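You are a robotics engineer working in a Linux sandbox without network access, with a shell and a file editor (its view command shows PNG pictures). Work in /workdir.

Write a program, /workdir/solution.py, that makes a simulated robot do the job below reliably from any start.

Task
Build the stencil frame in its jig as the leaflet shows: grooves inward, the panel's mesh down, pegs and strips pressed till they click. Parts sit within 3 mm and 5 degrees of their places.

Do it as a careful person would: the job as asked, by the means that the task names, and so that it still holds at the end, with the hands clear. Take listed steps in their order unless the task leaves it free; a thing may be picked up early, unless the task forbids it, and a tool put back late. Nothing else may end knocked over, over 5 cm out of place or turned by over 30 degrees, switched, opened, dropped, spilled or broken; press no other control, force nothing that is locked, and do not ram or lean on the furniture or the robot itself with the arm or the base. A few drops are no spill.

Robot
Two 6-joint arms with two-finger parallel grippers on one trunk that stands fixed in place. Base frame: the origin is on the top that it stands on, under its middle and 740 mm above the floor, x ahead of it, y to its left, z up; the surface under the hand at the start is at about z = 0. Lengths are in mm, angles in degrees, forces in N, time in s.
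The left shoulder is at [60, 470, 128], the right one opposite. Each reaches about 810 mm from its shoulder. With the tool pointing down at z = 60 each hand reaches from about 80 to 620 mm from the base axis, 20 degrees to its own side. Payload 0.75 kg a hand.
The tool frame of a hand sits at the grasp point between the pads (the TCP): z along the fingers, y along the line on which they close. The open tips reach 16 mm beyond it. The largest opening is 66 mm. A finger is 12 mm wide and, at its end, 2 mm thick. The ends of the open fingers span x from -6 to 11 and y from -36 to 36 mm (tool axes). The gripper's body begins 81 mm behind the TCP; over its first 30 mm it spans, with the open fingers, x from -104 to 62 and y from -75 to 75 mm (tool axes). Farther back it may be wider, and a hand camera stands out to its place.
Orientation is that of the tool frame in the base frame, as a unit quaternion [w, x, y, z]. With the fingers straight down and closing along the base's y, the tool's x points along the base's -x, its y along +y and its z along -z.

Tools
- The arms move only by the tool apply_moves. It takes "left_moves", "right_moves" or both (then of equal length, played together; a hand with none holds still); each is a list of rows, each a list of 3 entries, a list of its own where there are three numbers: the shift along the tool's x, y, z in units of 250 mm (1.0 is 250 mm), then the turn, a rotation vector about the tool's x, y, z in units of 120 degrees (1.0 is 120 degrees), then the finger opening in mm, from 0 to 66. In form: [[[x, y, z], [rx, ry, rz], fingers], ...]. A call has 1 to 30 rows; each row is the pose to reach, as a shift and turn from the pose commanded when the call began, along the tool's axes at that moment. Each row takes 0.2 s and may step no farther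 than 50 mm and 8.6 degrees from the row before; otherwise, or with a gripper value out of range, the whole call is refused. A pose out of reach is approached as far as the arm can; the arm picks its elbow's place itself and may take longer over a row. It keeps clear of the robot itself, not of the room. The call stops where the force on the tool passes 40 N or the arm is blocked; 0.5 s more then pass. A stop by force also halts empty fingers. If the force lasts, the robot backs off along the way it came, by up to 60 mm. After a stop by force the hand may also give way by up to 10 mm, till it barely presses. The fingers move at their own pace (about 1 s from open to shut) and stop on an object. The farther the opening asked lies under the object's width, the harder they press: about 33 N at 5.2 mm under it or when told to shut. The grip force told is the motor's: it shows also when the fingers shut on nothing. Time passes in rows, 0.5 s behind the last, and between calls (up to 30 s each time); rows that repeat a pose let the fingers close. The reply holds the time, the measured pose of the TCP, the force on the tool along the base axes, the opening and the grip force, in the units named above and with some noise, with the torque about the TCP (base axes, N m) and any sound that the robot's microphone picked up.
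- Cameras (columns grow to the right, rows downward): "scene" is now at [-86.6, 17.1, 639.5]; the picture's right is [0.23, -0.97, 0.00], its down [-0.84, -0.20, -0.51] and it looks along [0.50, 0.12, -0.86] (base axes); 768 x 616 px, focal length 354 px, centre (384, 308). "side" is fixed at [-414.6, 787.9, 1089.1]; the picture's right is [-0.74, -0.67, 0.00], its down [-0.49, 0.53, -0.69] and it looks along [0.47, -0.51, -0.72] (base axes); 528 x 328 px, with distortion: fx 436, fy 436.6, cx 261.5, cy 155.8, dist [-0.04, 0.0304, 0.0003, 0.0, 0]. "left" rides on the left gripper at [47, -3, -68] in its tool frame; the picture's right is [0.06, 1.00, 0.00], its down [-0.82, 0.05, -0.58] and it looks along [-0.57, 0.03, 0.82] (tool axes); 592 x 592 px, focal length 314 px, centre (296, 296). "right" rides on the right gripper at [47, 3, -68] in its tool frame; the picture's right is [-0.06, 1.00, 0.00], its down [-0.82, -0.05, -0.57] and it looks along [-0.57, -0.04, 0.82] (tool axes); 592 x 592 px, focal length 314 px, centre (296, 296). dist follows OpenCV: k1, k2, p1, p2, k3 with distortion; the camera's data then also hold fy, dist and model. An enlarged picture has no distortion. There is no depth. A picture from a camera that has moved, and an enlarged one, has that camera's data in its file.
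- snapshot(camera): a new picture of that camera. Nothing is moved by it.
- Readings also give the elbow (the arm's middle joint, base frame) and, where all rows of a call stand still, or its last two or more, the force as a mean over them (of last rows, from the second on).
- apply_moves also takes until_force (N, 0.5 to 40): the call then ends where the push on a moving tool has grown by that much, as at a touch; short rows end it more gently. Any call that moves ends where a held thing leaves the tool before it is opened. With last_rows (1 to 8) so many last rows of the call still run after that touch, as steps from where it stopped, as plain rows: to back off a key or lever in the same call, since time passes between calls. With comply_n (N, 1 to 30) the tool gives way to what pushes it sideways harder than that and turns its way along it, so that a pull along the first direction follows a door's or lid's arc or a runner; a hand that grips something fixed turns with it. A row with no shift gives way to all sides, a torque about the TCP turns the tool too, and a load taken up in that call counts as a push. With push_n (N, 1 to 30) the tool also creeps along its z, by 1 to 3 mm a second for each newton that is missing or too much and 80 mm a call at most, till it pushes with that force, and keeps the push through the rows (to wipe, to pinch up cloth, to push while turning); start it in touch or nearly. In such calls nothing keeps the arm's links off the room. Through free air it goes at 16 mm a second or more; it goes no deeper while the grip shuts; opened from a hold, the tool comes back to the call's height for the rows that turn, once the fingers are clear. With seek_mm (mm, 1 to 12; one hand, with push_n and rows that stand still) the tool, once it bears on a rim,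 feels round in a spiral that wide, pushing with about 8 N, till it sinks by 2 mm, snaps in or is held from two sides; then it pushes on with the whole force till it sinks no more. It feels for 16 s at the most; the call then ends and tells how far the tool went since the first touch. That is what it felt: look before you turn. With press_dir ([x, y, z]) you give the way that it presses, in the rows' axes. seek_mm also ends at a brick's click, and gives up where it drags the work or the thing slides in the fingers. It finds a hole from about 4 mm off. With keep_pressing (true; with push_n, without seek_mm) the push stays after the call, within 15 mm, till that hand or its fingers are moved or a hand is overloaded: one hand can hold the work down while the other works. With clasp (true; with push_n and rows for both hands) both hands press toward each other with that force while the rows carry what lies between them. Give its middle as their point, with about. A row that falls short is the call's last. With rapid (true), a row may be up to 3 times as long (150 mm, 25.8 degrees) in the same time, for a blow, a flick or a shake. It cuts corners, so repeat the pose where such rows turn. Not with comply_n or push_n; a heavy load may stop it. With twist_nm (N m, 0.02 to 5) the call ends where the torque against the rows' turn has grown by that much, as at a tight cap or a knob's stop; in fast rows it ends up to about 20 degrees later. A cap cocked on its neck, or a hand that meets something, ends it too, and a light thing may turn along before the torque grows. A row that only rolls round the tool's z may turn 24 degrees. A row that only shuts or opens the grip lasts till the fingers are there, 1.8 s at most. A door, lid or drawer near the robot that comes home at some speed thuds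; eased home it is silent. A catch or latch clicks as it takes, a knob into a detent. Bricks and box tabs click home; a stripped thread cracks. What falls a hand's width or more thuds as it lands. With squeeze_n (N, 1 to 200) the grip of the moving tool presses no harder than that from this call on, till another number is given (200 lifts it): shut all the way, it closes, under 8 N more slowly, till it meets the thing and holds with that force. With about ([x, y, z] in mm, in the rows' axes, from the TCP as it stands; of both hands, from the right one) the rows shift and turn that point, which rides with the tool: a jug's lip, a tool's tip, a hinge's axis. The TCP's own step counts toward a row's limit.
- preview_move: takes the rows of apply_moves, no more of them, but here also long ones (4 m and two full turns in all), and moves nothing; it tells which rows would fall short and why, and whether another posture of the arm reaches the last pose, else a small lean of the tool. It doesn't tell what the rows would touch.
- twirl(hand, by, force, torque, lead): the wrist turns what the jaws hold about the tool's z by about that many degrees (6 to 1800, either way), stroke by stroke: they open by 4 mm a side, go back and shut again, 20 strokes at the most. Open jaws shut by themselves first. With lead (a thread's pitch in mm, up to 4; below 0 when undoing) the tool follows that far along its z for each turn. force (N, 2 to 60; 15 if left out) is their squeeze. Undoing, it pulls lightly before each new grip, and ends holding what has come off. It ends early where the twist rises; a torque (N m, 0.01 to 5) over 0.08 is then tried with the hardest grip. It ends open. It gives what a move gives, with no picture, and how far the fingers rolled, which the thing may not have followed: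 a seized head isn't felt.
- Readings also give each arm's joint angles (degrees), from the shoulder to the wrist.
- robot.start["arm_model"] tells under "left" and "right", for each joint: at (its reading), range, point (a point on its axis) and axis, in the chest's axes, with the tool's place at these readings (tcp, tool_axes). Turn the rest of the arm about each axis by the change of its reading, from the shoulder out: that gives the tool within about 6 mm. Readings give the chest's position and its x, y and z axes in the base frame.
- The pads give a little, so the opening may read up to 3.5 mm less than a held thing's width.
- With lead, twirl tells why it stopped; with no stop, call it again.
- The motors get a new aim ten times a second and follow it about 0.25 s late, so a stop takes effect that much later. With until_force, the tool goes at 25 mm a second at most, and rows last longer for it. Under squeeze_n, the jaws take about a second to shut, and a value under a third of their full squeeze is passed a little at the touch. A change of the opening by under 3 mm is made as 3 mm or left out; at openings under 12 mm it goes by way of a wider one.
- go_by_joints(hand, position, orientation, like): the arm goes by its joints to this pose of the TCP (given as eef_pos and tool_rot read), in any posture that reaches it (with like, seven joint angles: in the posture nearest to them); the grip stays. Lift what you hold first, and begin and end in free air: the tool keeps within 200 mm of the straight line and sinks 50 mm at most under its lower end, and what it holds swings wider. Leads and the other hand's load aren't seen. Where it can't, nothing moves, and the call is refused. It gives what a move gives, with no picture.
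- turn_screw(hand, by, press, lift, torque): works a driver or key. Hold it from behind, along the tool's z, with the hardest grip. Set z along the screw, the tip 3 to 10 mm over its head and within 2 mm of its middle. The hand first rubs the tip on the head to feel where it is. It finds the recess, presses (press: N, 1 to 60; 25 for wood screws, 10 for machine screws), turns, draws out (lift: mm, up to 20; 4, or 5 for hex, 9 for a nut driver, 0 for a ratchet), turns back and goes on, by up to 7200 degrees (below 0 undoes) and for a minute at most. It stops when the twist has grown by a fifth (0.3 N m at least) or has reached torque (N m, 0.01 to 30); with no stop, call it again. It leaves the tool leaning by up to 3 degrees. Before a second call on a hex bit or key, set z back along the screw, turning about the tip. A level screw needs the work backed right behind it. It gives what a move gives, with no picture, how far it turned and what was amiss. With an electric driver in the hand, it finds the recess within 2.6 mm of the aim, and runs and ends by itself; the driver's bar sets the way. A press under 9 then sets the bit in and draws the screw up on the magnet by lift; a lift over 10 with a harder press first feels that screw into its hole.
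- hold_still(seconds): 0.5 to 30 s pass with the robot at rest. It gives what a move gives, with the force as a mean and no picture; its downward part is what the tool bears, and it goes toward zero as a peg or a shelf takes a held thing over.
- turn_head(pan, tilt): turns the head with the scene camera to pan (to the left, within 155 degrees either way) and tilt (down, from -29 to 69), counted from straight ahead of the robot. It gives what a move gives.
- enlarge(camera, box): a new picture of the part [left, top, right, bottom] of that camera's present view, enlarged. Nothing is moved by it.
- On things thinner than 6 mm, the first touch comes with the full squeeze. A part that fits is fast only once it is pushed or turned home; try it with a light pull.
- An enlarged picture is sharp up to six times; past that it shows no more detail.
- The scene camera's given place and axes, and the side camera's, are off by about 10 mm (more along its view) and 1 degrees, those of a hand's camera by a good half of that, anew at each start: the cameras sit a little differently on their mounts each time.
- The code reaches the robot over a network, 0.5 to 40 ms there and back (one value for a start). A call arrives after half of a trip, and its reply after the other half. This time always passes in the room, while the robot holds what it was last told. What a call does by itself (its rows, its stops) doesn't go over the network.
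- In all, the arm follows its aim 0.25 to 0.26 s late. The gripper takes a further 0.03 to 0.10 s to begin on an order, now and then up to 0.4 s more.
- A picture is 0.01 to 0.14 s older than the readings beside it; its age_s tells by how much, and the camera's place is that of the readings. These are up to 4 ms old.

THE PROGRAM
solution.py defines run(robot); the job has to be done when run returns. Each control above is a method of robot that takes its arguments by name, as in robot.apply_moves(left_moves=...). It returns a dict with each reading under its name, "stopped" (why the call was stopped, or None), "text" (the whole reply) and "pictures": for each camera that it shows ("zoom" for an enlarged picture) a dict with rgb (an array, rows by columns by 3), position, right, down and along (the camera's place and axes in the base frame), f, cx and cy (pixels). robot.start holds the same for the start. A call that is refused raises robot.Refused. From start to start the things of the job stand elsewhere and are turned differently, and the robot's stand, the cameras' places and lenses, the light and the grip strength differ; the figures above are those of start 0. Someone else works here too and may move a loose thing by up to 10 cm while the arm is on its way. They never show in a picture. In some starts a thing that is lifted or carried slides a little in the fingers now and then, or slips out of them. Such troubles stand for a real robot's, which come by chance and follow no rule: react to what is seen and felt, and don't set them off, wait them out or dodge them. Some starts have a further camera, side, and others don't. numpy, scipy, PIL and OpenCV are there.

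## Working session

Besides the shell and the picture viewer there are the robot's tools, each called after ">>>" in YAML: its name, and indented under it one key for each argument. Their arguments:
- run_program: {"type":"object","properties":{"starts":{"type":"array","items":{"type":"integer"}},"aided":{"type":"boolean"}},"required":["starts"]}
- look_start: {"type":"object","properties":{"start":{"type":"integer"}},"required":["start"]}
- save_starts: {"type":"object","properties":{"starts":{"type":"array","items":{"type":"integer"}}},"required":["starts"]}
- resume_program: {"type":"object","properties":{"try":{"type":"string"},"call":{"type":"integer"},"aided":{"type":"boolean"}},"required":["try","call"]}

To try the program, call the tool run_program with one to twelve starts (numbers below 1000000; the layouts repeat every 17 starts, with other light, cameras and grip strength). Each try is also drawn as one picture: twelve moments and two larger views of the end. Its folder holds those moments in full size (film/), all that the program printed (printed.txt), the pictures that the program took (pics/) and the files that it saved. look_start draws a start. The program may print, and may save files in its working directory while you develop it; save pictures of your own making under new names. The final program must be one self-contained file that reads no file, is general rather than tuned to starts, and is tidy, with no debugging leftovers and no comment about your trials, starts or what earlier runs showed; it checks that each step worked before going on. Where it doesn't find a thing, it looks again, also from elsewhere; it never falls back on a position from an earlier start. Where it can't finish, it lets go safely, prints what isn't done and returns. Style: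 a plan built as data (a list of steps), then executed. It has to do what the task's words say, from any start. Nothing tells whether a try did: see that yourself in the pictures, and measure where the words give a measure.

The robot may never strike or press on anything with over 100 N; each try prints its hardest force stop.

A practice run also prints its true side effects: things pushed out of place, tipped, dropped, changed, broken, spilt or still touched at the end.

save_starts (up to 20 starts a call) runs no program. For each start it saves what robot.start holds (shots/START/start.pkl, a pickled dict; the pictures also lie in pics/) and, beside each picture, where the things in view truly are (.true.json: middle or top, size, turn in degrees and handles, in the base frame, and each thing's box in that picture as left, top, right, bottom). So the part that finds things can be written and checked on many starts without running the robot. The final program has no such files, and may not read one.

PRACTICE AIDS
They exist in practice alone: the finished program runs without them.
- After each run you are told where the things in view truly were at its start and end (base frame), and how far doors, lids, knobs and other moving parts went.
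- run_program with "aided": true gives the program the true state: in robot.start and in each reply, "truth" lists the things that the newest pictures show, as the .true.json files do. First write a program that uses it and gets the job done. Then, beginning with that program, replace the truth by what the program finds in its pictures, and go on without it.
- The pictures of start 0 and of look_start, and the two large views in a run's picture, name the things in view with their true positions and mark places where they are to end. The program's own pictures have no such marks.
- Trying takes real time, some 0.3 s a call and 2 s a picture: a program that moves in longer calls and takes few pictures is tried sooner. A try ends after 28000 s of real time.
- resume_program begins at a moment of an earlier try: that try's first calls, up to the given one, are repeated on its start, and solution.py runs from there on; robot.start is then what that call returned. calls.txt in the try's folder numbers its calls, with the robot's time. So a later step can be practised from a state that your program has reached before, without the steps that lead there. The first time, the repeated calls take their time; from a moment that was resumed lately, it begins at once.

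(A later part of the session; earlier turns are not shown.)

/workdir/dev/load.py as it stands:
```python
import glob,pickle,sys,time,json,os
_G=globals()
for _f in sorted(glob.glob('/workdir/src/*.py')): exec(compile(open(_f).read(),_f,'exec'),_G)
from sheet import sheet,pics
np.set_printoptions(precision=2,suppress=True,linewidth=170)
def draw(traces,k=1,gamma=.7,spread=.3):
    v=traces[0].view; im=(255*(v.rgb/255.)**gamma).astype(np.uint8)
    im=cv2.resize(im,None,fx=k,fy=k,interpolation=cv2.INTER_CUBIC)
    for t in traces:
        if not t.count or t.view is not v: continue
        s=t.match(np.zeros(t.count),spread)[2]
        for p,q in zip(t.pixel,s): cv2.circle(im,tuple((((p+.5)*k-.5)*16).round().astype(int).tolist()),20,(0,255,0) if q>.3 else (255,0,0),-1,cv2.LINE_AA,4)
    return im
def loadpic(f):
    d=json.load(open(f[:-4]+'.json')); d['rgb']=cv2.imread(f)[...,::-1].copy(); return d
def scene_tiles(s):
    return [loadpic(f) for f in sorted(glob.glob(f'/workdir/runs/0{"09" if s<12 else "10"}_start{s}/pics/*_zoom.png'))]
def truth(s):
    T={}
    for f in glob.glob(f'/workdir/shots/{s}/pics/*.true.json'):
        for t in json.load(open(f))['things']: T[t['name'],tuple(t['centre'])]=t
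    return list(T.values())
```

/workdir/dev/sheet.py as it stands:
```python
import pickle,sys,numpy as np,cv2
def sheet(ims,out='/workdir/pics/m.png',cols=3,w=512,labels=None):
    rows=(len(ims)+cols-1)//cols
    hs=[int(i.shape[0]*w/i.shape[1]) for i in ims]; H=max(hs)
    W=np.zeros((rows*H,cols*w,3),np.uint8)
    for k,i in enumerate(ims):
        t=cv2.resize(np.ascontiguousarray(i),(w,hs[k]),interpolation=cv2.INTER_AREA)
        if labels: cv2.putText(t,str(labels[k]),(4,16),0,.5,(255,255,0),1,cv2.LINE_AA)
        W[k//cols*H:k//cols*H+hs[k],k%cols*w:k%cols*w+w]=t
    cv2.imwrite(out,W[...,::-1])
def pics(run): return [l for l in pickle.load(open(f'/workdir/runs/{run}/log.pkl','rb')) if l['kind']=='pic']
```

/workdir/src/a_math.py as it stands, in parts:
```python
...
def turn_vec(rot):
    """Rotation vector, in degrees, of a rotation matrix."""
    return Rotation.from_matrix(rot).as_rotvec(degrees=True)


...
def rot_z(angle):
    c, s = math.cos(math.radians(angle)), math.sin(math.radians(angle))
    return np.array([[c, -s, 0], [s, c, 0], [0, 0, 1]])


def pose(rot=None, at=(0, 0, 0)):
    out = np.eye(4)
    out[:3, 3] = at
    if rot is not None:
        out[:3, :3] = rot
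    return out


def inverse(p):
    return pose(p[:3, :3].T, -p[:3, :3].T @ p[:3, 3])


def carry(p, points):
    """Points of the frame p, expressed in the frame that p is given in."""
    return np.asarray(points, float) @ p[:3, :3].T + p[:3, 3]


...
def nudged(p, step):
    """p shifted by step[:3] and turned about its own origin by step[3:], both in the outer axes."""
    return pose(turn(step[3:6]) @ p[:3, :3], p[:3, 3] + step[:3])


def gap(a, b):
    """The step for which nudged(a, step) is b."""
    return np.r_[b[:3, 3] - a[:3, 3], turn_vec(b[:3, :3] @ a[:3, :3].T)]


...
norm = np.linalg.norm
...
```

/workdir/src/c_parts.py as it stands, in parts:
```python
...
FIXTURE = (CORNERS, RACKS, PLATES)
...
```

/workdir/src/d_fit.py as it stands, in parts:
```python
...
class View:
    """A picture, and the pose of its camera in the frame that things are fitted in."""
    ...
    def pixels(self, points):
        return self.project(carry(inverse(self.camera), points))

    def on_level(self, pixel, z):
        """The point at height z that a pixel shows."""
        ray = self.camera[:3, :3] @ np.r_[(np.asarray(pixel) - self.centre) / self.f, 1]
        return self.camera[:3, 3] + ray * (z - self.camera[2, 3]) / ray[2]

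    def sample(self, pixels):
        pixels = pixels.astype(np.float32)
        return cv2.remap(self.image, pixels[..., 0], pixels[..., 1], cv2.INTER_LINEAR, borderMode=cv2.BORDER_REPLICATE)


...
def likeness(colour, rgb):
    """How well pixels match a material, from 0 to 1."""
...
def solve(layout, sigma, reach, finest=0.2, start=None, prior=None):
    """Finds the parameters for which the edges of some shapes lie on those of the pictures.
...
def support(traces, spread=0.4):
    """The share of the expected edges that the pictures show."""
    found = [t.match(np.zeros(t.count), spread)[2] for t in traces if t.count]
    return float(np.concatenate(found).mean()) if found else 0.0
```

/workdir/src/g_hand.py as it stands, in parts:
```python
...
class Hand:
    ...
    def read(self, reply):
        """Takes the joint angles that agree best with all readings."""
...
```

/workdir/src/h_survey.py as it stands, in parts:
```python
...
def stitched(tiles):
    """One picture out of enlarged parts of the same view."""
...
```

View /workdir/pics/m.png

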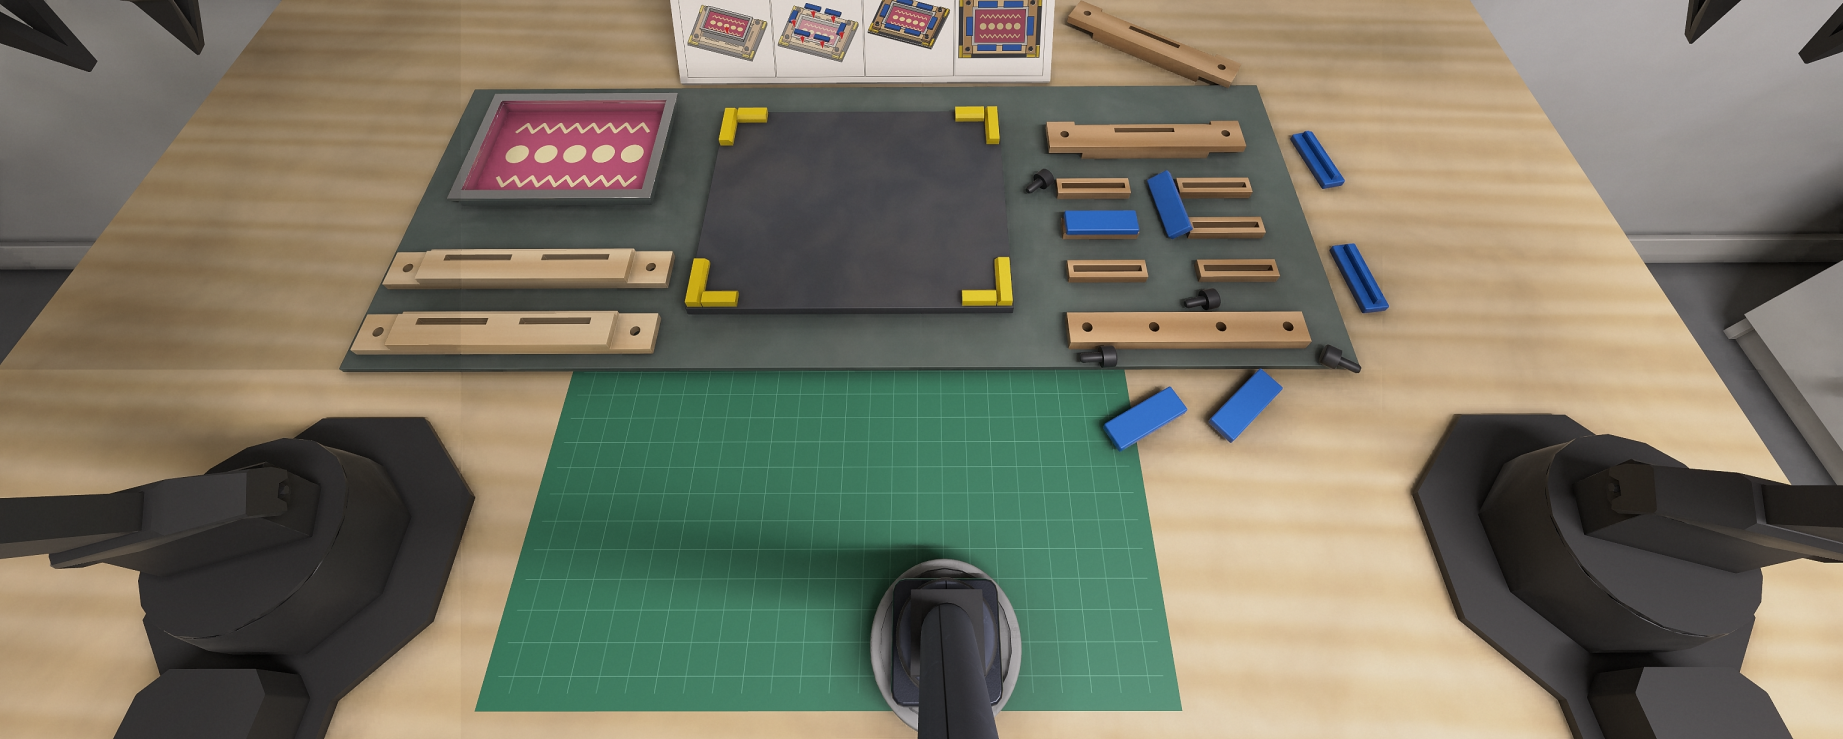

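View /workdir/pics/m2.png

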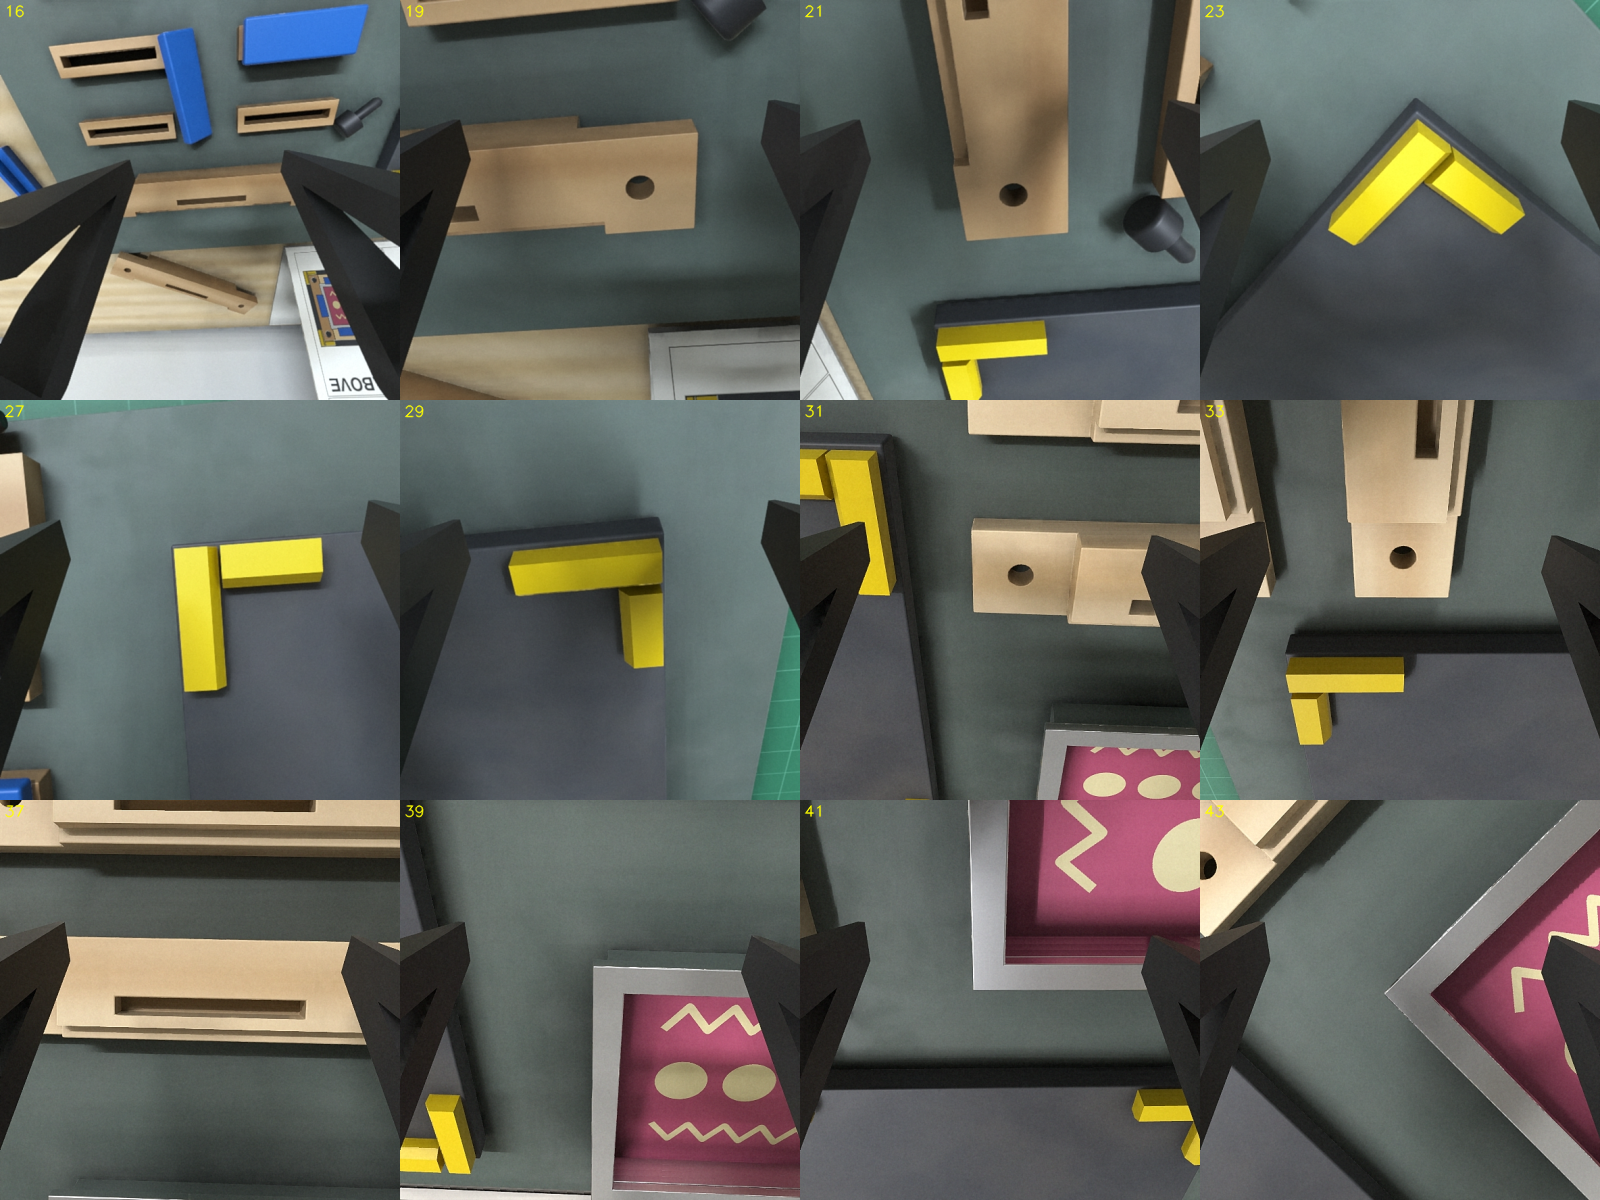

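```bash
cd /workdir && cat > /tmp/a.py <<'E'
import sys; sys.path.insert(0,'/workdir/dev')
from load import *
from collections import Counter
Y0={s:80 for s in range(17)}; Y0.update({3:30,4:30,5:180,13:180,6:-120,15:-120,16:-120,14:-20})
ims=[]
for s in range(17):
    p=stitched(scene_tiles(s)); v=View(p)
    print(s,dict(Counter(t['name'] for t in truth(s))))
    y0=Y0[s]
    xs,ys=np.meshgrid(np.arange(760,40,-1.),np.arange(y0+620,y0-620,-1.),indexing='ij')
    pts=np.stack([xs,ys,0*xs+15],-1)
    px=v.pixels(pts).astype(np.float32)
    ims.append(cv2.remap(p['rgb'],px[...,0],px[...,1],cv2.INTER_LINEAR))
sheet(ims[:9],'/workdir/pics/m.png',3,660,list(range(9)))
sheet(ims[9:],'/workdir/pics/m2.png',3,660,list(range(9,17)))
E
python3 /tmp/a.py
```

```text
0 {'long frame bar': 2, 'short frame bar': 2, 'stencil panel': 1, 'corner peg': 4, 'locking strip': 6, 'frame jig': 1}
1 {'long frame bar': 2, 'short frame bar': 2, 'stencil panel': 1, 'corner peg': 4, 'locking strip': 6, 'frame jig': 1}
2 {'long frame bar': 2, 'short frame bar': 2, 'stencil panel': 1, 'corner peg': 4, 'locking strip': 6, 'frame jig': 1}
3 {'long frame bar': 2, 'short frame bar': 2, 'stencil panel': 1, 'corner peg': 4, 'locking strip': 6, 'frame jig': 1}
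4 {'long frame bar': 2, 'short frame bar': 2, 'stencil panel': 1, 'corner peg': 4, 'locking strip': 6, 'frame jig': 1}
5 {'long frame bar': 2, 'short frame bar': 2, 'stencil panel': 1, 'corner peg': 4, 'locking strip': 6, 'frame jig': 1}
6 {'long frame bar': 2, 'short frame bar': 2, 'stencil panel': 1, 'corner peg': 4, 'locking strip': 6, 'frame jig': 1}
7 {'long frame bar': 2, 'short frame bar': 2, 'stencil panel': 1, 'corner peg': 4, 'locking strip': 6, 'frame jig': 1}
8 {'long frame bar': 2, 'short frame bar': 2, 'stencil panel': 1, 'corner peg': 4, 'locking strip': 6, 'frame jig': 1}
9 {'long frame bar': 2, 'short frame bar': 2, 'stencil panel': 1, 'corner peg': 4, 'locking strip': 6, 'frame jig': 1}
10 {'long frame bar': 2, 'short frame bar': 2, 'stencil panel': 1, 'corner peg': 4, 'locking strip': 6, 'frame jig': 1}
11 {'long frame bar': 2, 'short frame bar': 2, 'stencil panel': 1, 'corner peg': 4, 'locking strip': 6, 'frame jig': 1}
12 {'long frame bar': 2, 'short frame bar': 2, 'stencil panel': 1, 'corner peg': 4, 'locking strip': 6, 'frame jig': 1}
13 {'long frame bar': 2, 'short frame bar': 2, 'stencil panel': 1, 'corner peg': 4, 'locking strip': 6, 'frame jig': 1}
14 {'long frame bar': 2, 'short frame bar': 2, 'stencil panel': 1, 'corner peg': 4, 'locking strip': 6}
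15 {'long frame bar': 2, 'short frame bar': 2, 'stencil panel': 1, 'corner peg': 4, 'locking strip': 6, 'frame jig': 1}
16 {'long frame bar': 2, 'short frame bar': 2, 'stencil panel': 1, 'corner peg': 4, 'locking strip': 6, 'frame parts board': 1}
```

View /workdir/pics/m.png

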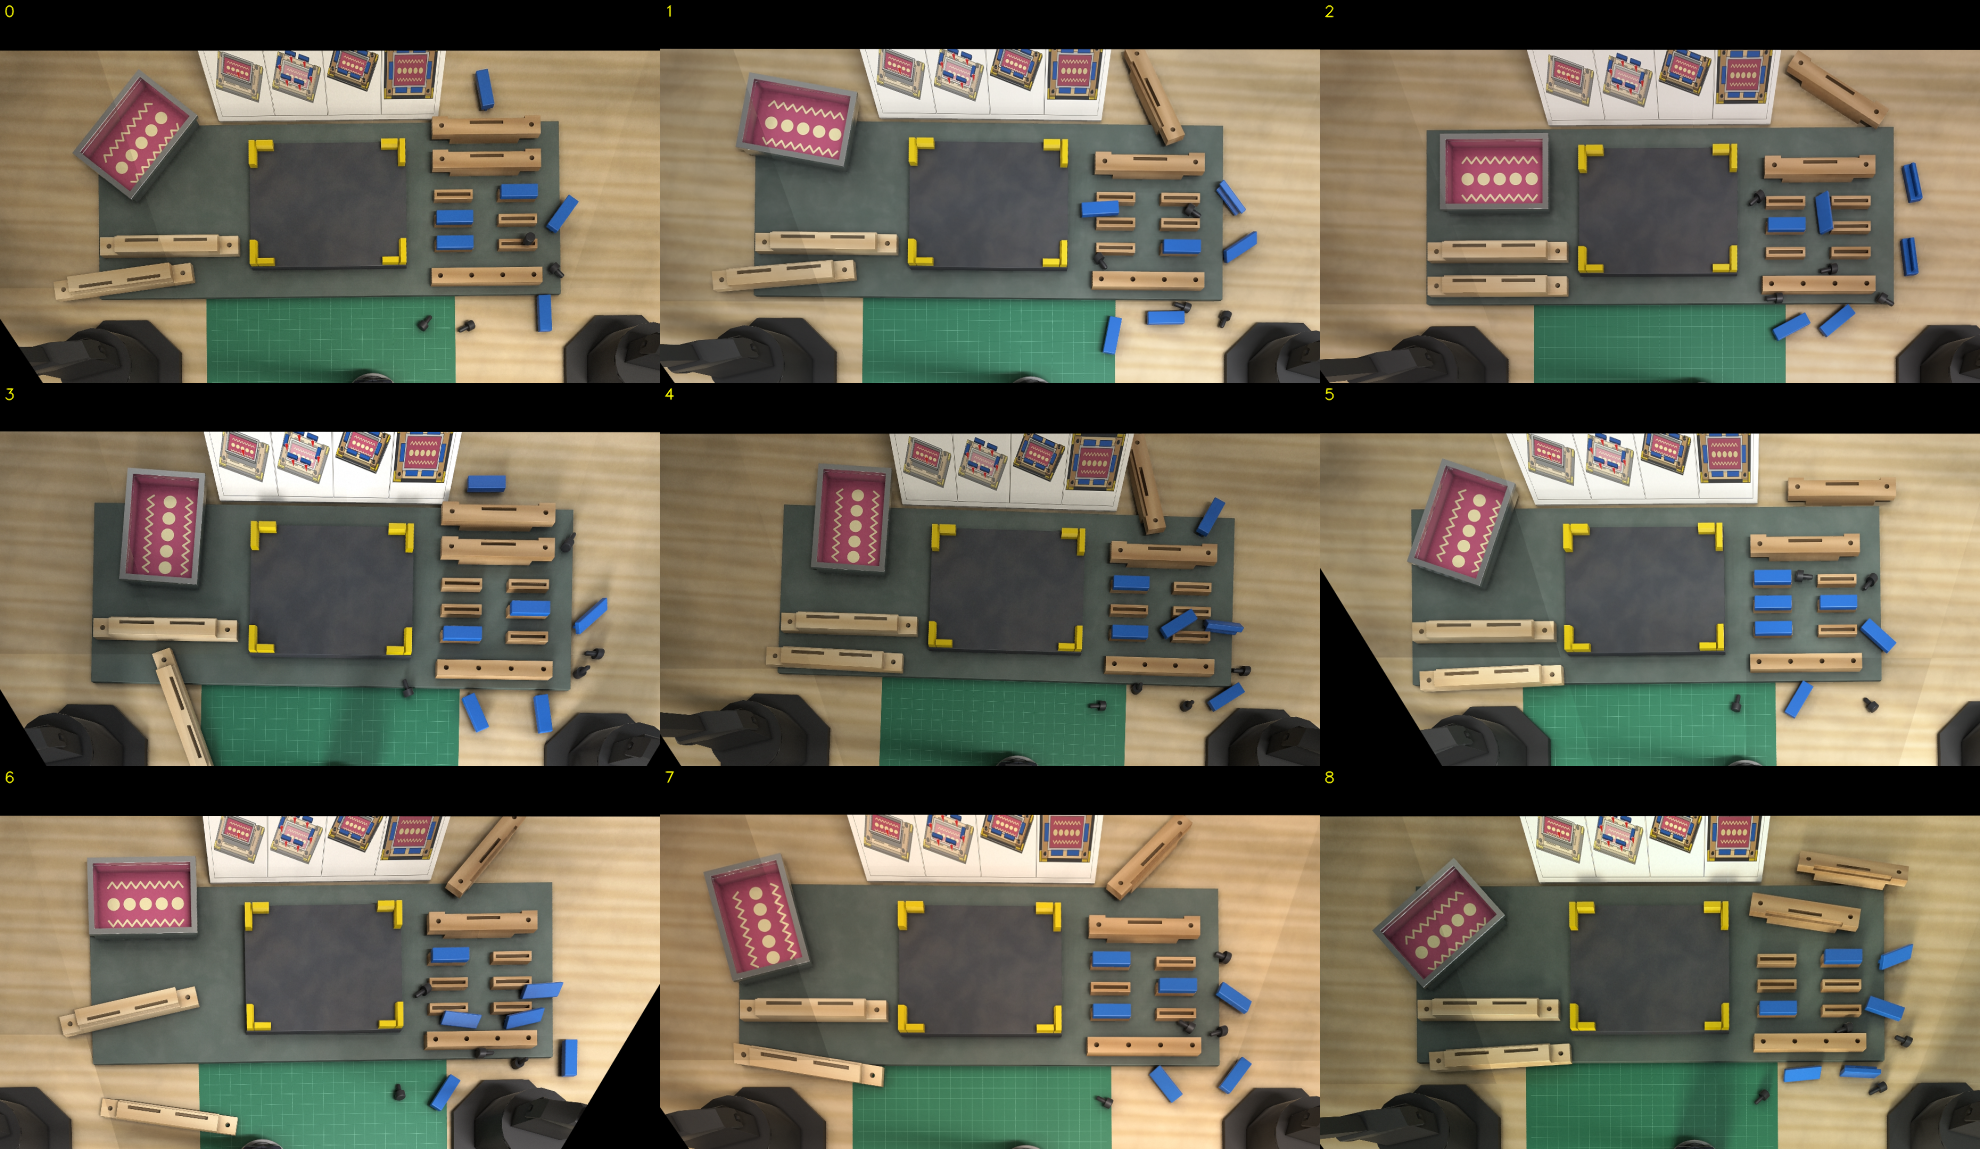

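View /workdir/pics/m2.png

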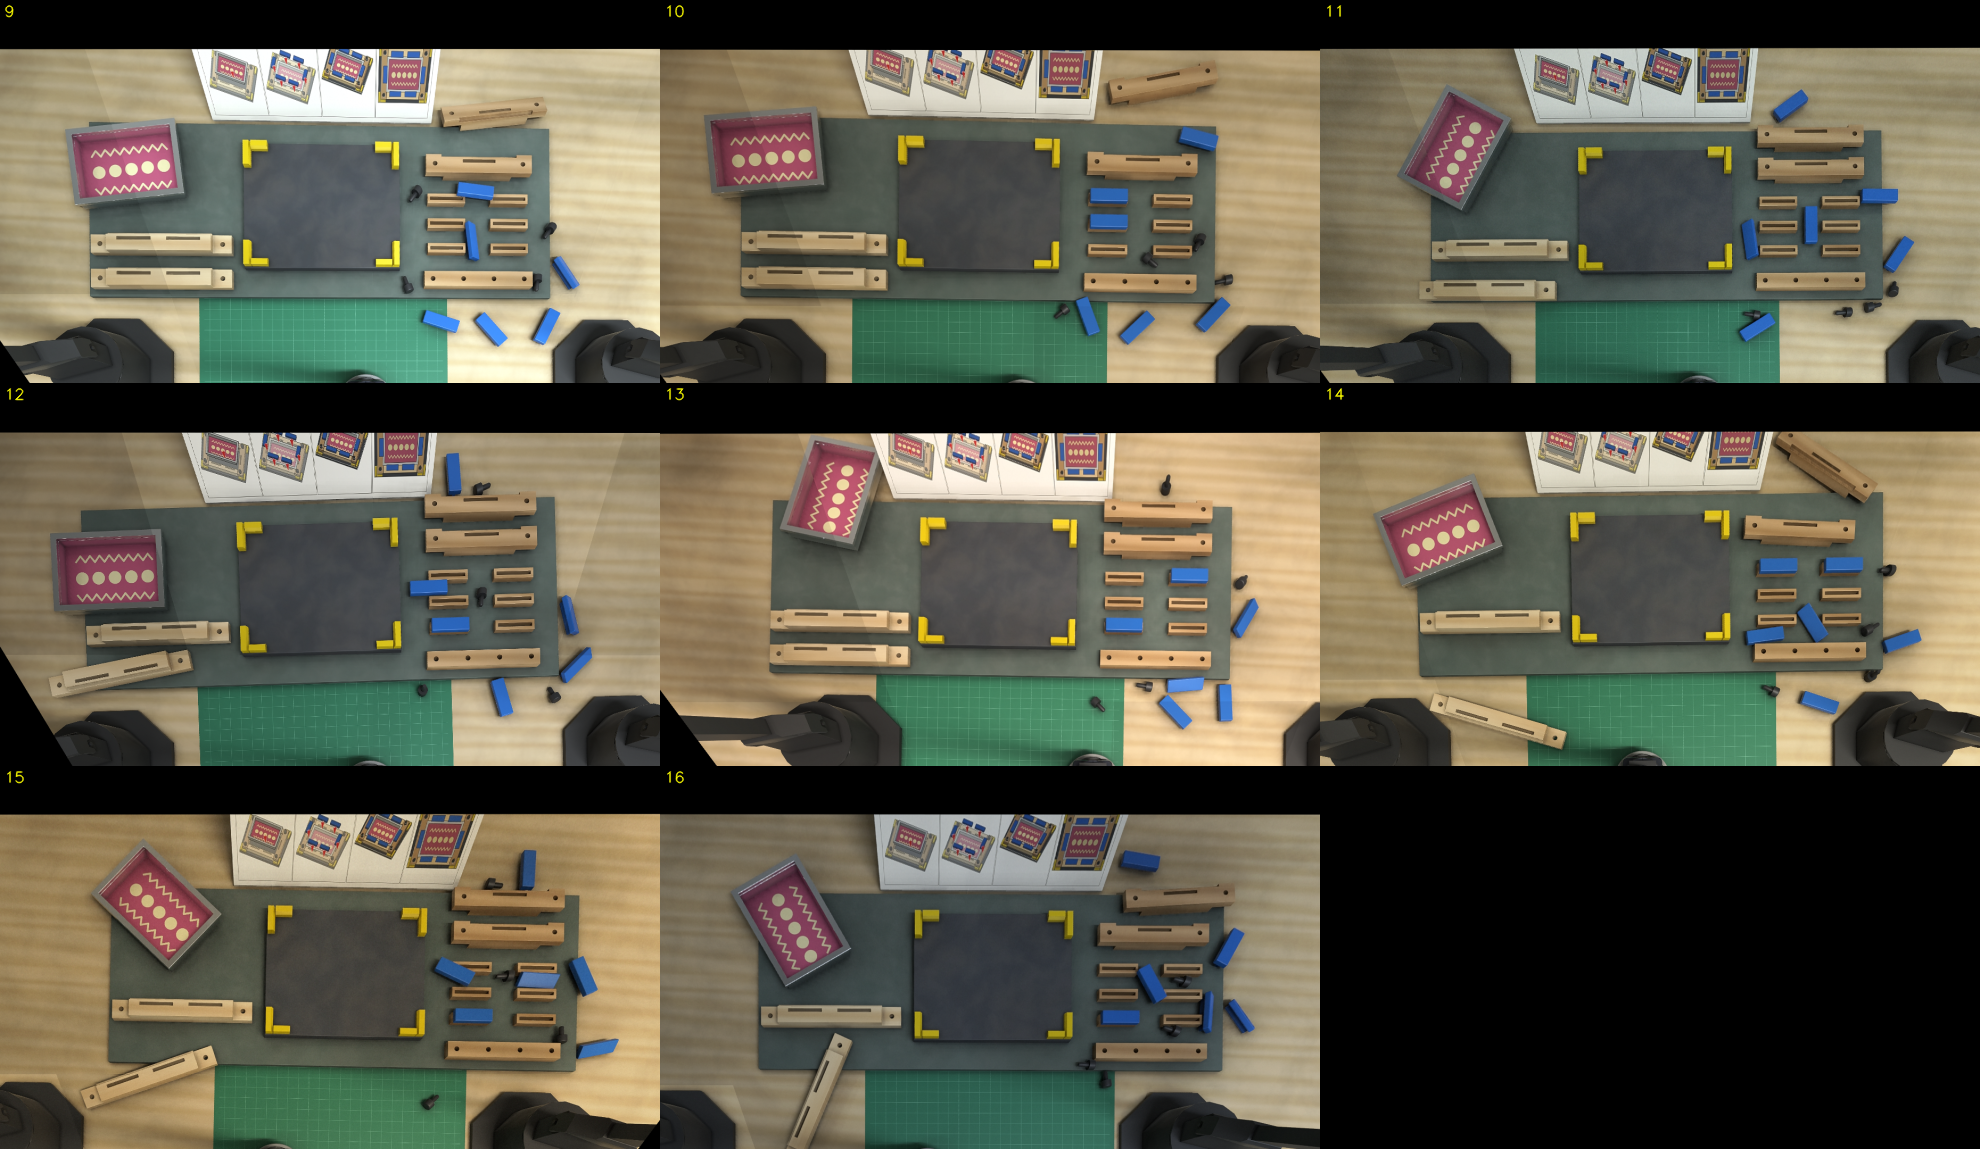

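```bash
cd /workdir && cat >> dev/load.py <<'E'
Y0={s:80 for s in range(17)}; Y0.update({3:30,4:30,5:180,13:180,6:-120,15:-120,16:-120,14:-20})
KIND={'long frame bar':'long bar','short frame bar':'short bar','stencil panel':'panel','corner peg':'peg','locking strip':'strip'}
def true_base(s): return inverse(pose(rot_z(-90),[370,Y0[s%17],0]))
E
cat > /tmp/a.py <<'E'
import sys; sys.path.insert(0,'/workdir/dev')
from load import *
from collections import Counter
C={}
for s in range(17):
    for t in truth(s):
        if t['name'] in KIND: C.setdefault(t['name'],[]).append(t['tilt'])
        else: C.setdefault(t['name'],[]).append((s,t['centre'],t['size'],t['yaw'],t['tilt'],t['foot_top_z']))
for k,v in C.items(): print(k, sorted(Counter(v).items()) if k in KIND else v[:2])
p=loadpic('/workdir/runs/009_start2/pics/005_scene.png'); cv2.imwrite('/workdir/pics/m.png',cv2.resize(p['rgb'],None,fx=1.5,fy=1.5)[...,::-1])
E
python3 /tmp/a.py; grep -rhi leaflet runs/*/printed.txt shots/*/pics/*.true.json | head -3
```

```text
long frame bar [(0, 30), (3, 2), (6, 1), (13, 1)]
short frame bar [(0, 27), (4, 1), (5, 4), (11, 1), (12, 1)]
stencil panel [(0, 16), (5, 1)]
corner peg [(0, 1), (73, 8), (90, 1), (92, 47), (93, 1), (105, 1), (106, 2), (180, 7)]
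locking strip [(0, 71), (1, 2), (6, 1), (9, 1), (11, 1), (40, 21), (45, 1), (49, 1), (90, 1), (180, 2)]
frame jig [(0, [370.0, 80.0, 21.0], [292.0, 232.0, 23.0], -90.0, 0, [9.0, 32.0]), (1, [370.0, 80.0, 21.0], [292.0, 232.0, 23.0], -90.0, 0, [9.0, 32.0])]
frame parts board [(16, [370.0, -120.0, 12.0], [880.0, 330.0, 23.0], -90.0, 0, [0.0, 23.0])]
```

View /workdir/pics/m.png

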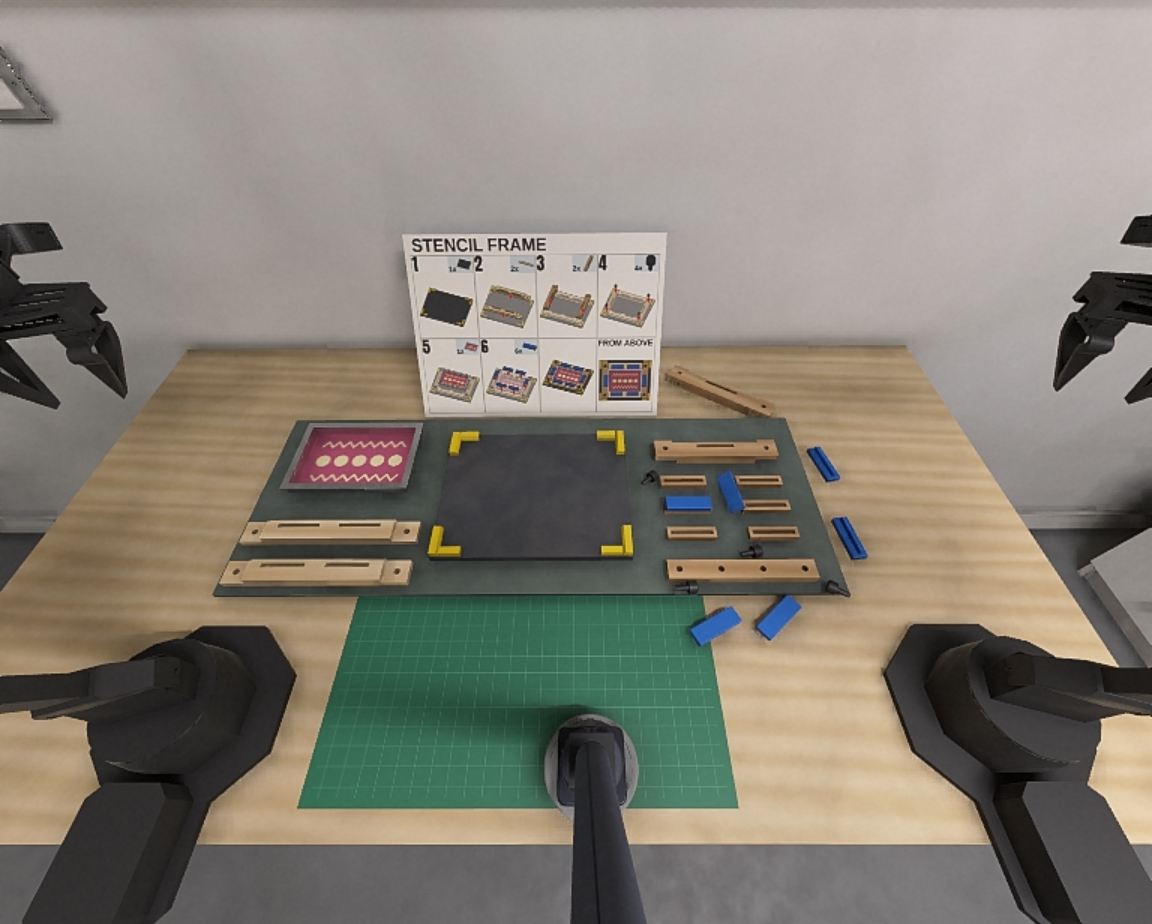

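```bash
cd /workdir && cat > src/h_survey.py <<'E'
# ---------------------------------------------------------------- finding the station

def stitched(tiles):
    """One picture out of enlarged parts of the same view."""
    f = tiles[0]['f']
    starts = [-np.array([t['cx'], t['cy']]) * f / t['f'] for t in tiles]
    low = np.floor(np.min(starts, 0))
    size = np.ceil(np.max([s + np.array(t['rgb'].shape[1::-1]) * f / t['f'] for s, t in zip(starts, tiles)], 0) - low)
    rgb = np.zeros((int(size[1]), int(size[0]), 3), np.uint8)
    for start, tile in zip(starts, tiles):
        scale = f / tile['f']
        shift = start - low + (scale - 1) / 2
        warp = np.array([[scale, 0, shift[0]], [0, scale, shift[1]]])
        cv2.warpAffine(tile['rgb'], warp, rgb.shape[1::-1], rgb, cv2.INTER_LINEAR, cv2.BORDER_TRANSPARENT)
    axes = {key: np.mean([t[key] for t in tiles], 0) for key in ('position', 'right', 'down', 'along')}
    return dict(axes, rgb=rgb, f=f, cx=-low[0], cy=-low[1])


def blobs(mask, least):
    """The pixels, as columns and rows, of each patch of a mask that has at least so many."""
    count, labels, stats, _ = cv2.connectedComponentsWithStats(mask.astype(np.uint8))
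    for i in range(1, count):
        x, y, w, h, area = stats[i]
        if area >= least:
            yield np.argwhere(labels[y:y + h, x:x + w] == i)[:, ::-1] + (x, y)


def fit_camera(view, others, reach, sigma=(20, 20, 20, 3, 3, 3)):
    """The camera's pose in the jig's frame, its covariance and the traces, from the station's edges."""
    def layout(x):
        back = inverse(nudged(view.camera, x))
        around = [(shape, back @ at, 1.5) for shape, at in others]
        return [(view, shape, back, around + [(s, back, 0.5) for s in FIXTURE[:2] if s is not shape]) for shape in FIXTURE]
    x, covariance, traces = solve(layout, sigma, reach)
    return nudged(view.camera, x), covariance, traces


def find_station(picture):
    """The poses of the robot's base and of the picture's camera in the jig's frame, or None."""
    view = View(picture)
    patches = [view.on_level(p, 30) for p in blobs(likeness('yellow', view.image) > 0.5, (view.f / 70) ** 2)]
    spots = np.array([p.mean(0) for p in patches if 30 < np.ptp(p, axis=0).max() < 90]).reshape(-1, 3)
    wanted = np.array([(x * 128, y * 101, 30) for x in (1, -1) for y in (1, -1)])
    guesses = []
    for a, b in itertools.permutations(spots, 2):
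        if abs(norm(a - b) - 2 * math.hypot(128, 101)) < 25:
            yaw = math.degrees(math.atan2(*(a - b)[1::-1]) - math.atan2(101, 128))
            jig = pose(rot_z(yaw), (a + b) / 2 * (1, 1, 0))
            if norm(carry(jig, wanted)[:, None] - spots, axis=2).min(1).max() < 20:
                view.camera = inverse(jig) @ view.told
                camera, _, traces = fit_camera(view, [], 10)
                guesses.append((support(traces, 1.0), camera))
    score, camera = max(guesses, key=lambda g: g[0], default=(0, None))
    if score < 0.3:
        return None
    heading = turn_vec(camera[:3, :3] @ view.told[:3, :3].T)[2]
    aim = view.told[:3, 3] + view.told[:3, 2] * 300
    return pose(rot_z(heading), (camera[:3, 3] + camera[:3, 2] * 300 - rot_z(heading) @ aim) * (1, 1, 0)), camera
E
python3 - <<'E'
import re
p='/workdir/src/d_fit.py'; s=open(p).read()
old=s[s.index('    def on_level'):s.index('    def sample')]
new='''    def on_level(self, pixels, z):
        """The points at height z that pixels show."""
        flat = (np.asarray(pixels) - self.centre) / self.f
        rays = flat @ self.camera[:3, :2].T + self.camera[:3, 2]
        return self.camera[:3, 3] + rays * (z - self.camera[2, 3]) / np.minimum(rays[..., 2:], -1e-3)

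'''
open(p,'w').write(s.replace(old,new))
E
cat > /tmp/a.py <<'E'
import sys; sys.path.insert(0,'/workdir/dev')
from load import *
out={}
for s in range(17):
    p=stitched(scene_tiles(s)); t=time.time(); r=find_station(p); t=time.time()-t
    if r is None: print(s,None); continue
    base,cam=r; v=View(p,cam); c,cov,tr=fit_camera(v,[],1.5)
    print(s,round(t,2),gap(true_base(s),base),gap(true_base(s)@v.told,cam),[round(support([t]),2) for t in tr],np.sqrt(cov.diagonal()))
    out[s]=r
    if s==2:
        cv2.imwrite('/workdir/pics/m.png',draw(tr)[100:700,500:2400,::-1])
        w=View(loadpic('/workdir/runs/009_start2/pics/005_scene.png'),cam)
        print(w.on_level(np.array([[425,415],[657,415]])/1.5,0))
        for z in (250,265,280): print(w.on_level(np.array([[403,234],[667,233]])/1.5,z))
        print('table',w.on_level(np.array([[189,350],[906,346],[600,843],[0,600],[1150,690]])/1.5,0))
pickle.dump(out,open('/workdir/dev/station.pkl','wb'))
E
python3 /tmp/a.py
```

```text
0 0.46 [-0.03 -5.74  0.    0.    0.   -0.6 ] [-0.55 -6.73  1.74  0.24  0.07 -0.6 ] [0.82, 0.59, 0.56] [0.28 0.27 0.25 0.03 0.02 0.01]
1 0.35 [ 1.77  1.49 -0.    0.    0.    0.42] [ 1.08 -0.05 -7.98  0.37 -0.3   0.42] [0.82, 0.74, 0.63] [0.28 0.27 0.26 0.03 0.02 0.01]
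2 0.28 [-13.34  13.66  -0.     0.     0.     0.  ] [-11.6   13.13  -6.86   0.13   0.42   0.  ] [0.78, 0.76, 0.77] [0.26 0.26 0.24 0.03 0.02 0.01]
[[-212.54  182.76    0.  ]
 [ 213.67  179.64    0.  ]]
[[-219.28  356.52  250.  ]
 [ 216.89  353.31  250.  ]]
[[-208.3   326.39  265.  ]
 [ 211.22  323.3   265.  ]]
[[-197.31  296.27  280.  ]
 [ 205.56  293.3   280.  ]]
table [[-743.65  373.63    0.  ]
 [ 749.4   372.41    0.  ]
 [  89.64 -434.79    0.  ]
 [-739.15 -168.63    0.  ]
 [ 768.14 -288.      0.  ]]
3 0.41 [ 3.87 18.56 -0.    0.    0.    1.03] [  5.96  17.83 -22.3    0.18   0.18   1.03] [0.79, 0.69, 0.54] [0.21 0.23 0.2  0.02 0.01 0.01]
4 0.28 [-20.3  -12.37   0.     0.     0.     1.72] [-18.16 -15.17  10.67   0.69  -0.05   1.73] [0.76, 0.64, 0.7] [0.27 0.26 0.24 0.02 0.02 0.01]
5 0.29 [-1.04  2.87 -0.    0.    0.   -0.75] [-3.4   1.72 -6.77  0.28 -0.33 -0.75] [0.83, 0.52, 0.66] [0.22 0.22 0.22 0.02 0.01 0.01]
6 0.27 [ 5.95  0.53  0.    0.    0.   -0.97] [ 3.86  3.98  8.09 -0.83 -0.2  -0.97] [0.81, 0.72, 0.63] [0.25 0.24 0.23 0.02 0.02 0.01]
7 0.31 [ 6.28  8.7  -0.    0.    0.   -0.27] [  2.24   6.92 -21.97   0.43  -0.9   -0.27] [0.82, 0.59, 0.55] [0.27 0.25 0.24 0.03 0.02 0.01]
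8 0.3 [-4.15 -1.1  -0.    0.    0.   -0.32] [-5.29 -0.94 -4.83 -0.04 -0.17 -0.32] [0.77, 0.66, 0.46] [0.33 0.31 0.28 0.03 0.02 0.01]
9 0.31 [ 3.79 -3.94  0.    0.    0.   -0.35] [-1.97 -4.29  8.13  0.09 -1.29 -0.35] [0.8, 0.84, 0.63] [0.3  0.27 0.24 0.03 0.02 0.01]
10 0.35 [13.85 10.98 -0.    0.    0.    0.45] [ 10.88  11.64 -10.4   -0.16  -0.86   0.45] [0.79, 0.66, 0.61] [0.29 0.27 0.24 0.03 0.02 0.01]
11 0.31 [-10.59  -6.12   0.     0.     0.    -0.32] [-10.74  -8.59  12.6    0.6    0.07  -0.32] [0.78, 0.84, 0.61] [0.31 0.31 0.28 0.03 0.02 0.01]
12 0.22 [ 4.52  9.79 -0.    0.    0.   -1.78] [ 1.68 12.35 -7.34 -0.61 -0.13 -1.78] [0.84, 0.77, 0.6] [0.24 0.24 0.21 0.02 0.01 0.01]
13 0.32 [ -9.97 -10.75   0.     0.     0.     0.95] [ -8.29 -12.25   1.57   0.37   0.1    0.95] [0.8, 0.67, 0.63] [0.3  0.31 0.3  0.03 0.02 0.01]
14 0.29 [-5.39 -6.42  0.    0.    0.   -0.79] [-6.48 -1.8   5.73 -1.11 -0.02 -0.78] [0.76, 0.68, 0.68] [0.3  0.28 0.25 0.03 0.02 0.01]
15 0.29 [-16.47   4.94  -0.     0.     0.     1.19] [-14.3    4.83  -4.99   0.03   0.15   1.19] [0.78, 0.69, 0.58] [0.29 0.3  0.27 0.03 0.02 0.01]
16 0.27 [-3.22 15.1  -0.    0.    0.    0.16] [-3.75 16.82  0.66 -0.41 -0.18  0.16] [0.75, 0.74, 0.56] [0.31 0.33 0.29 0.03 0.02 0.01]
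```

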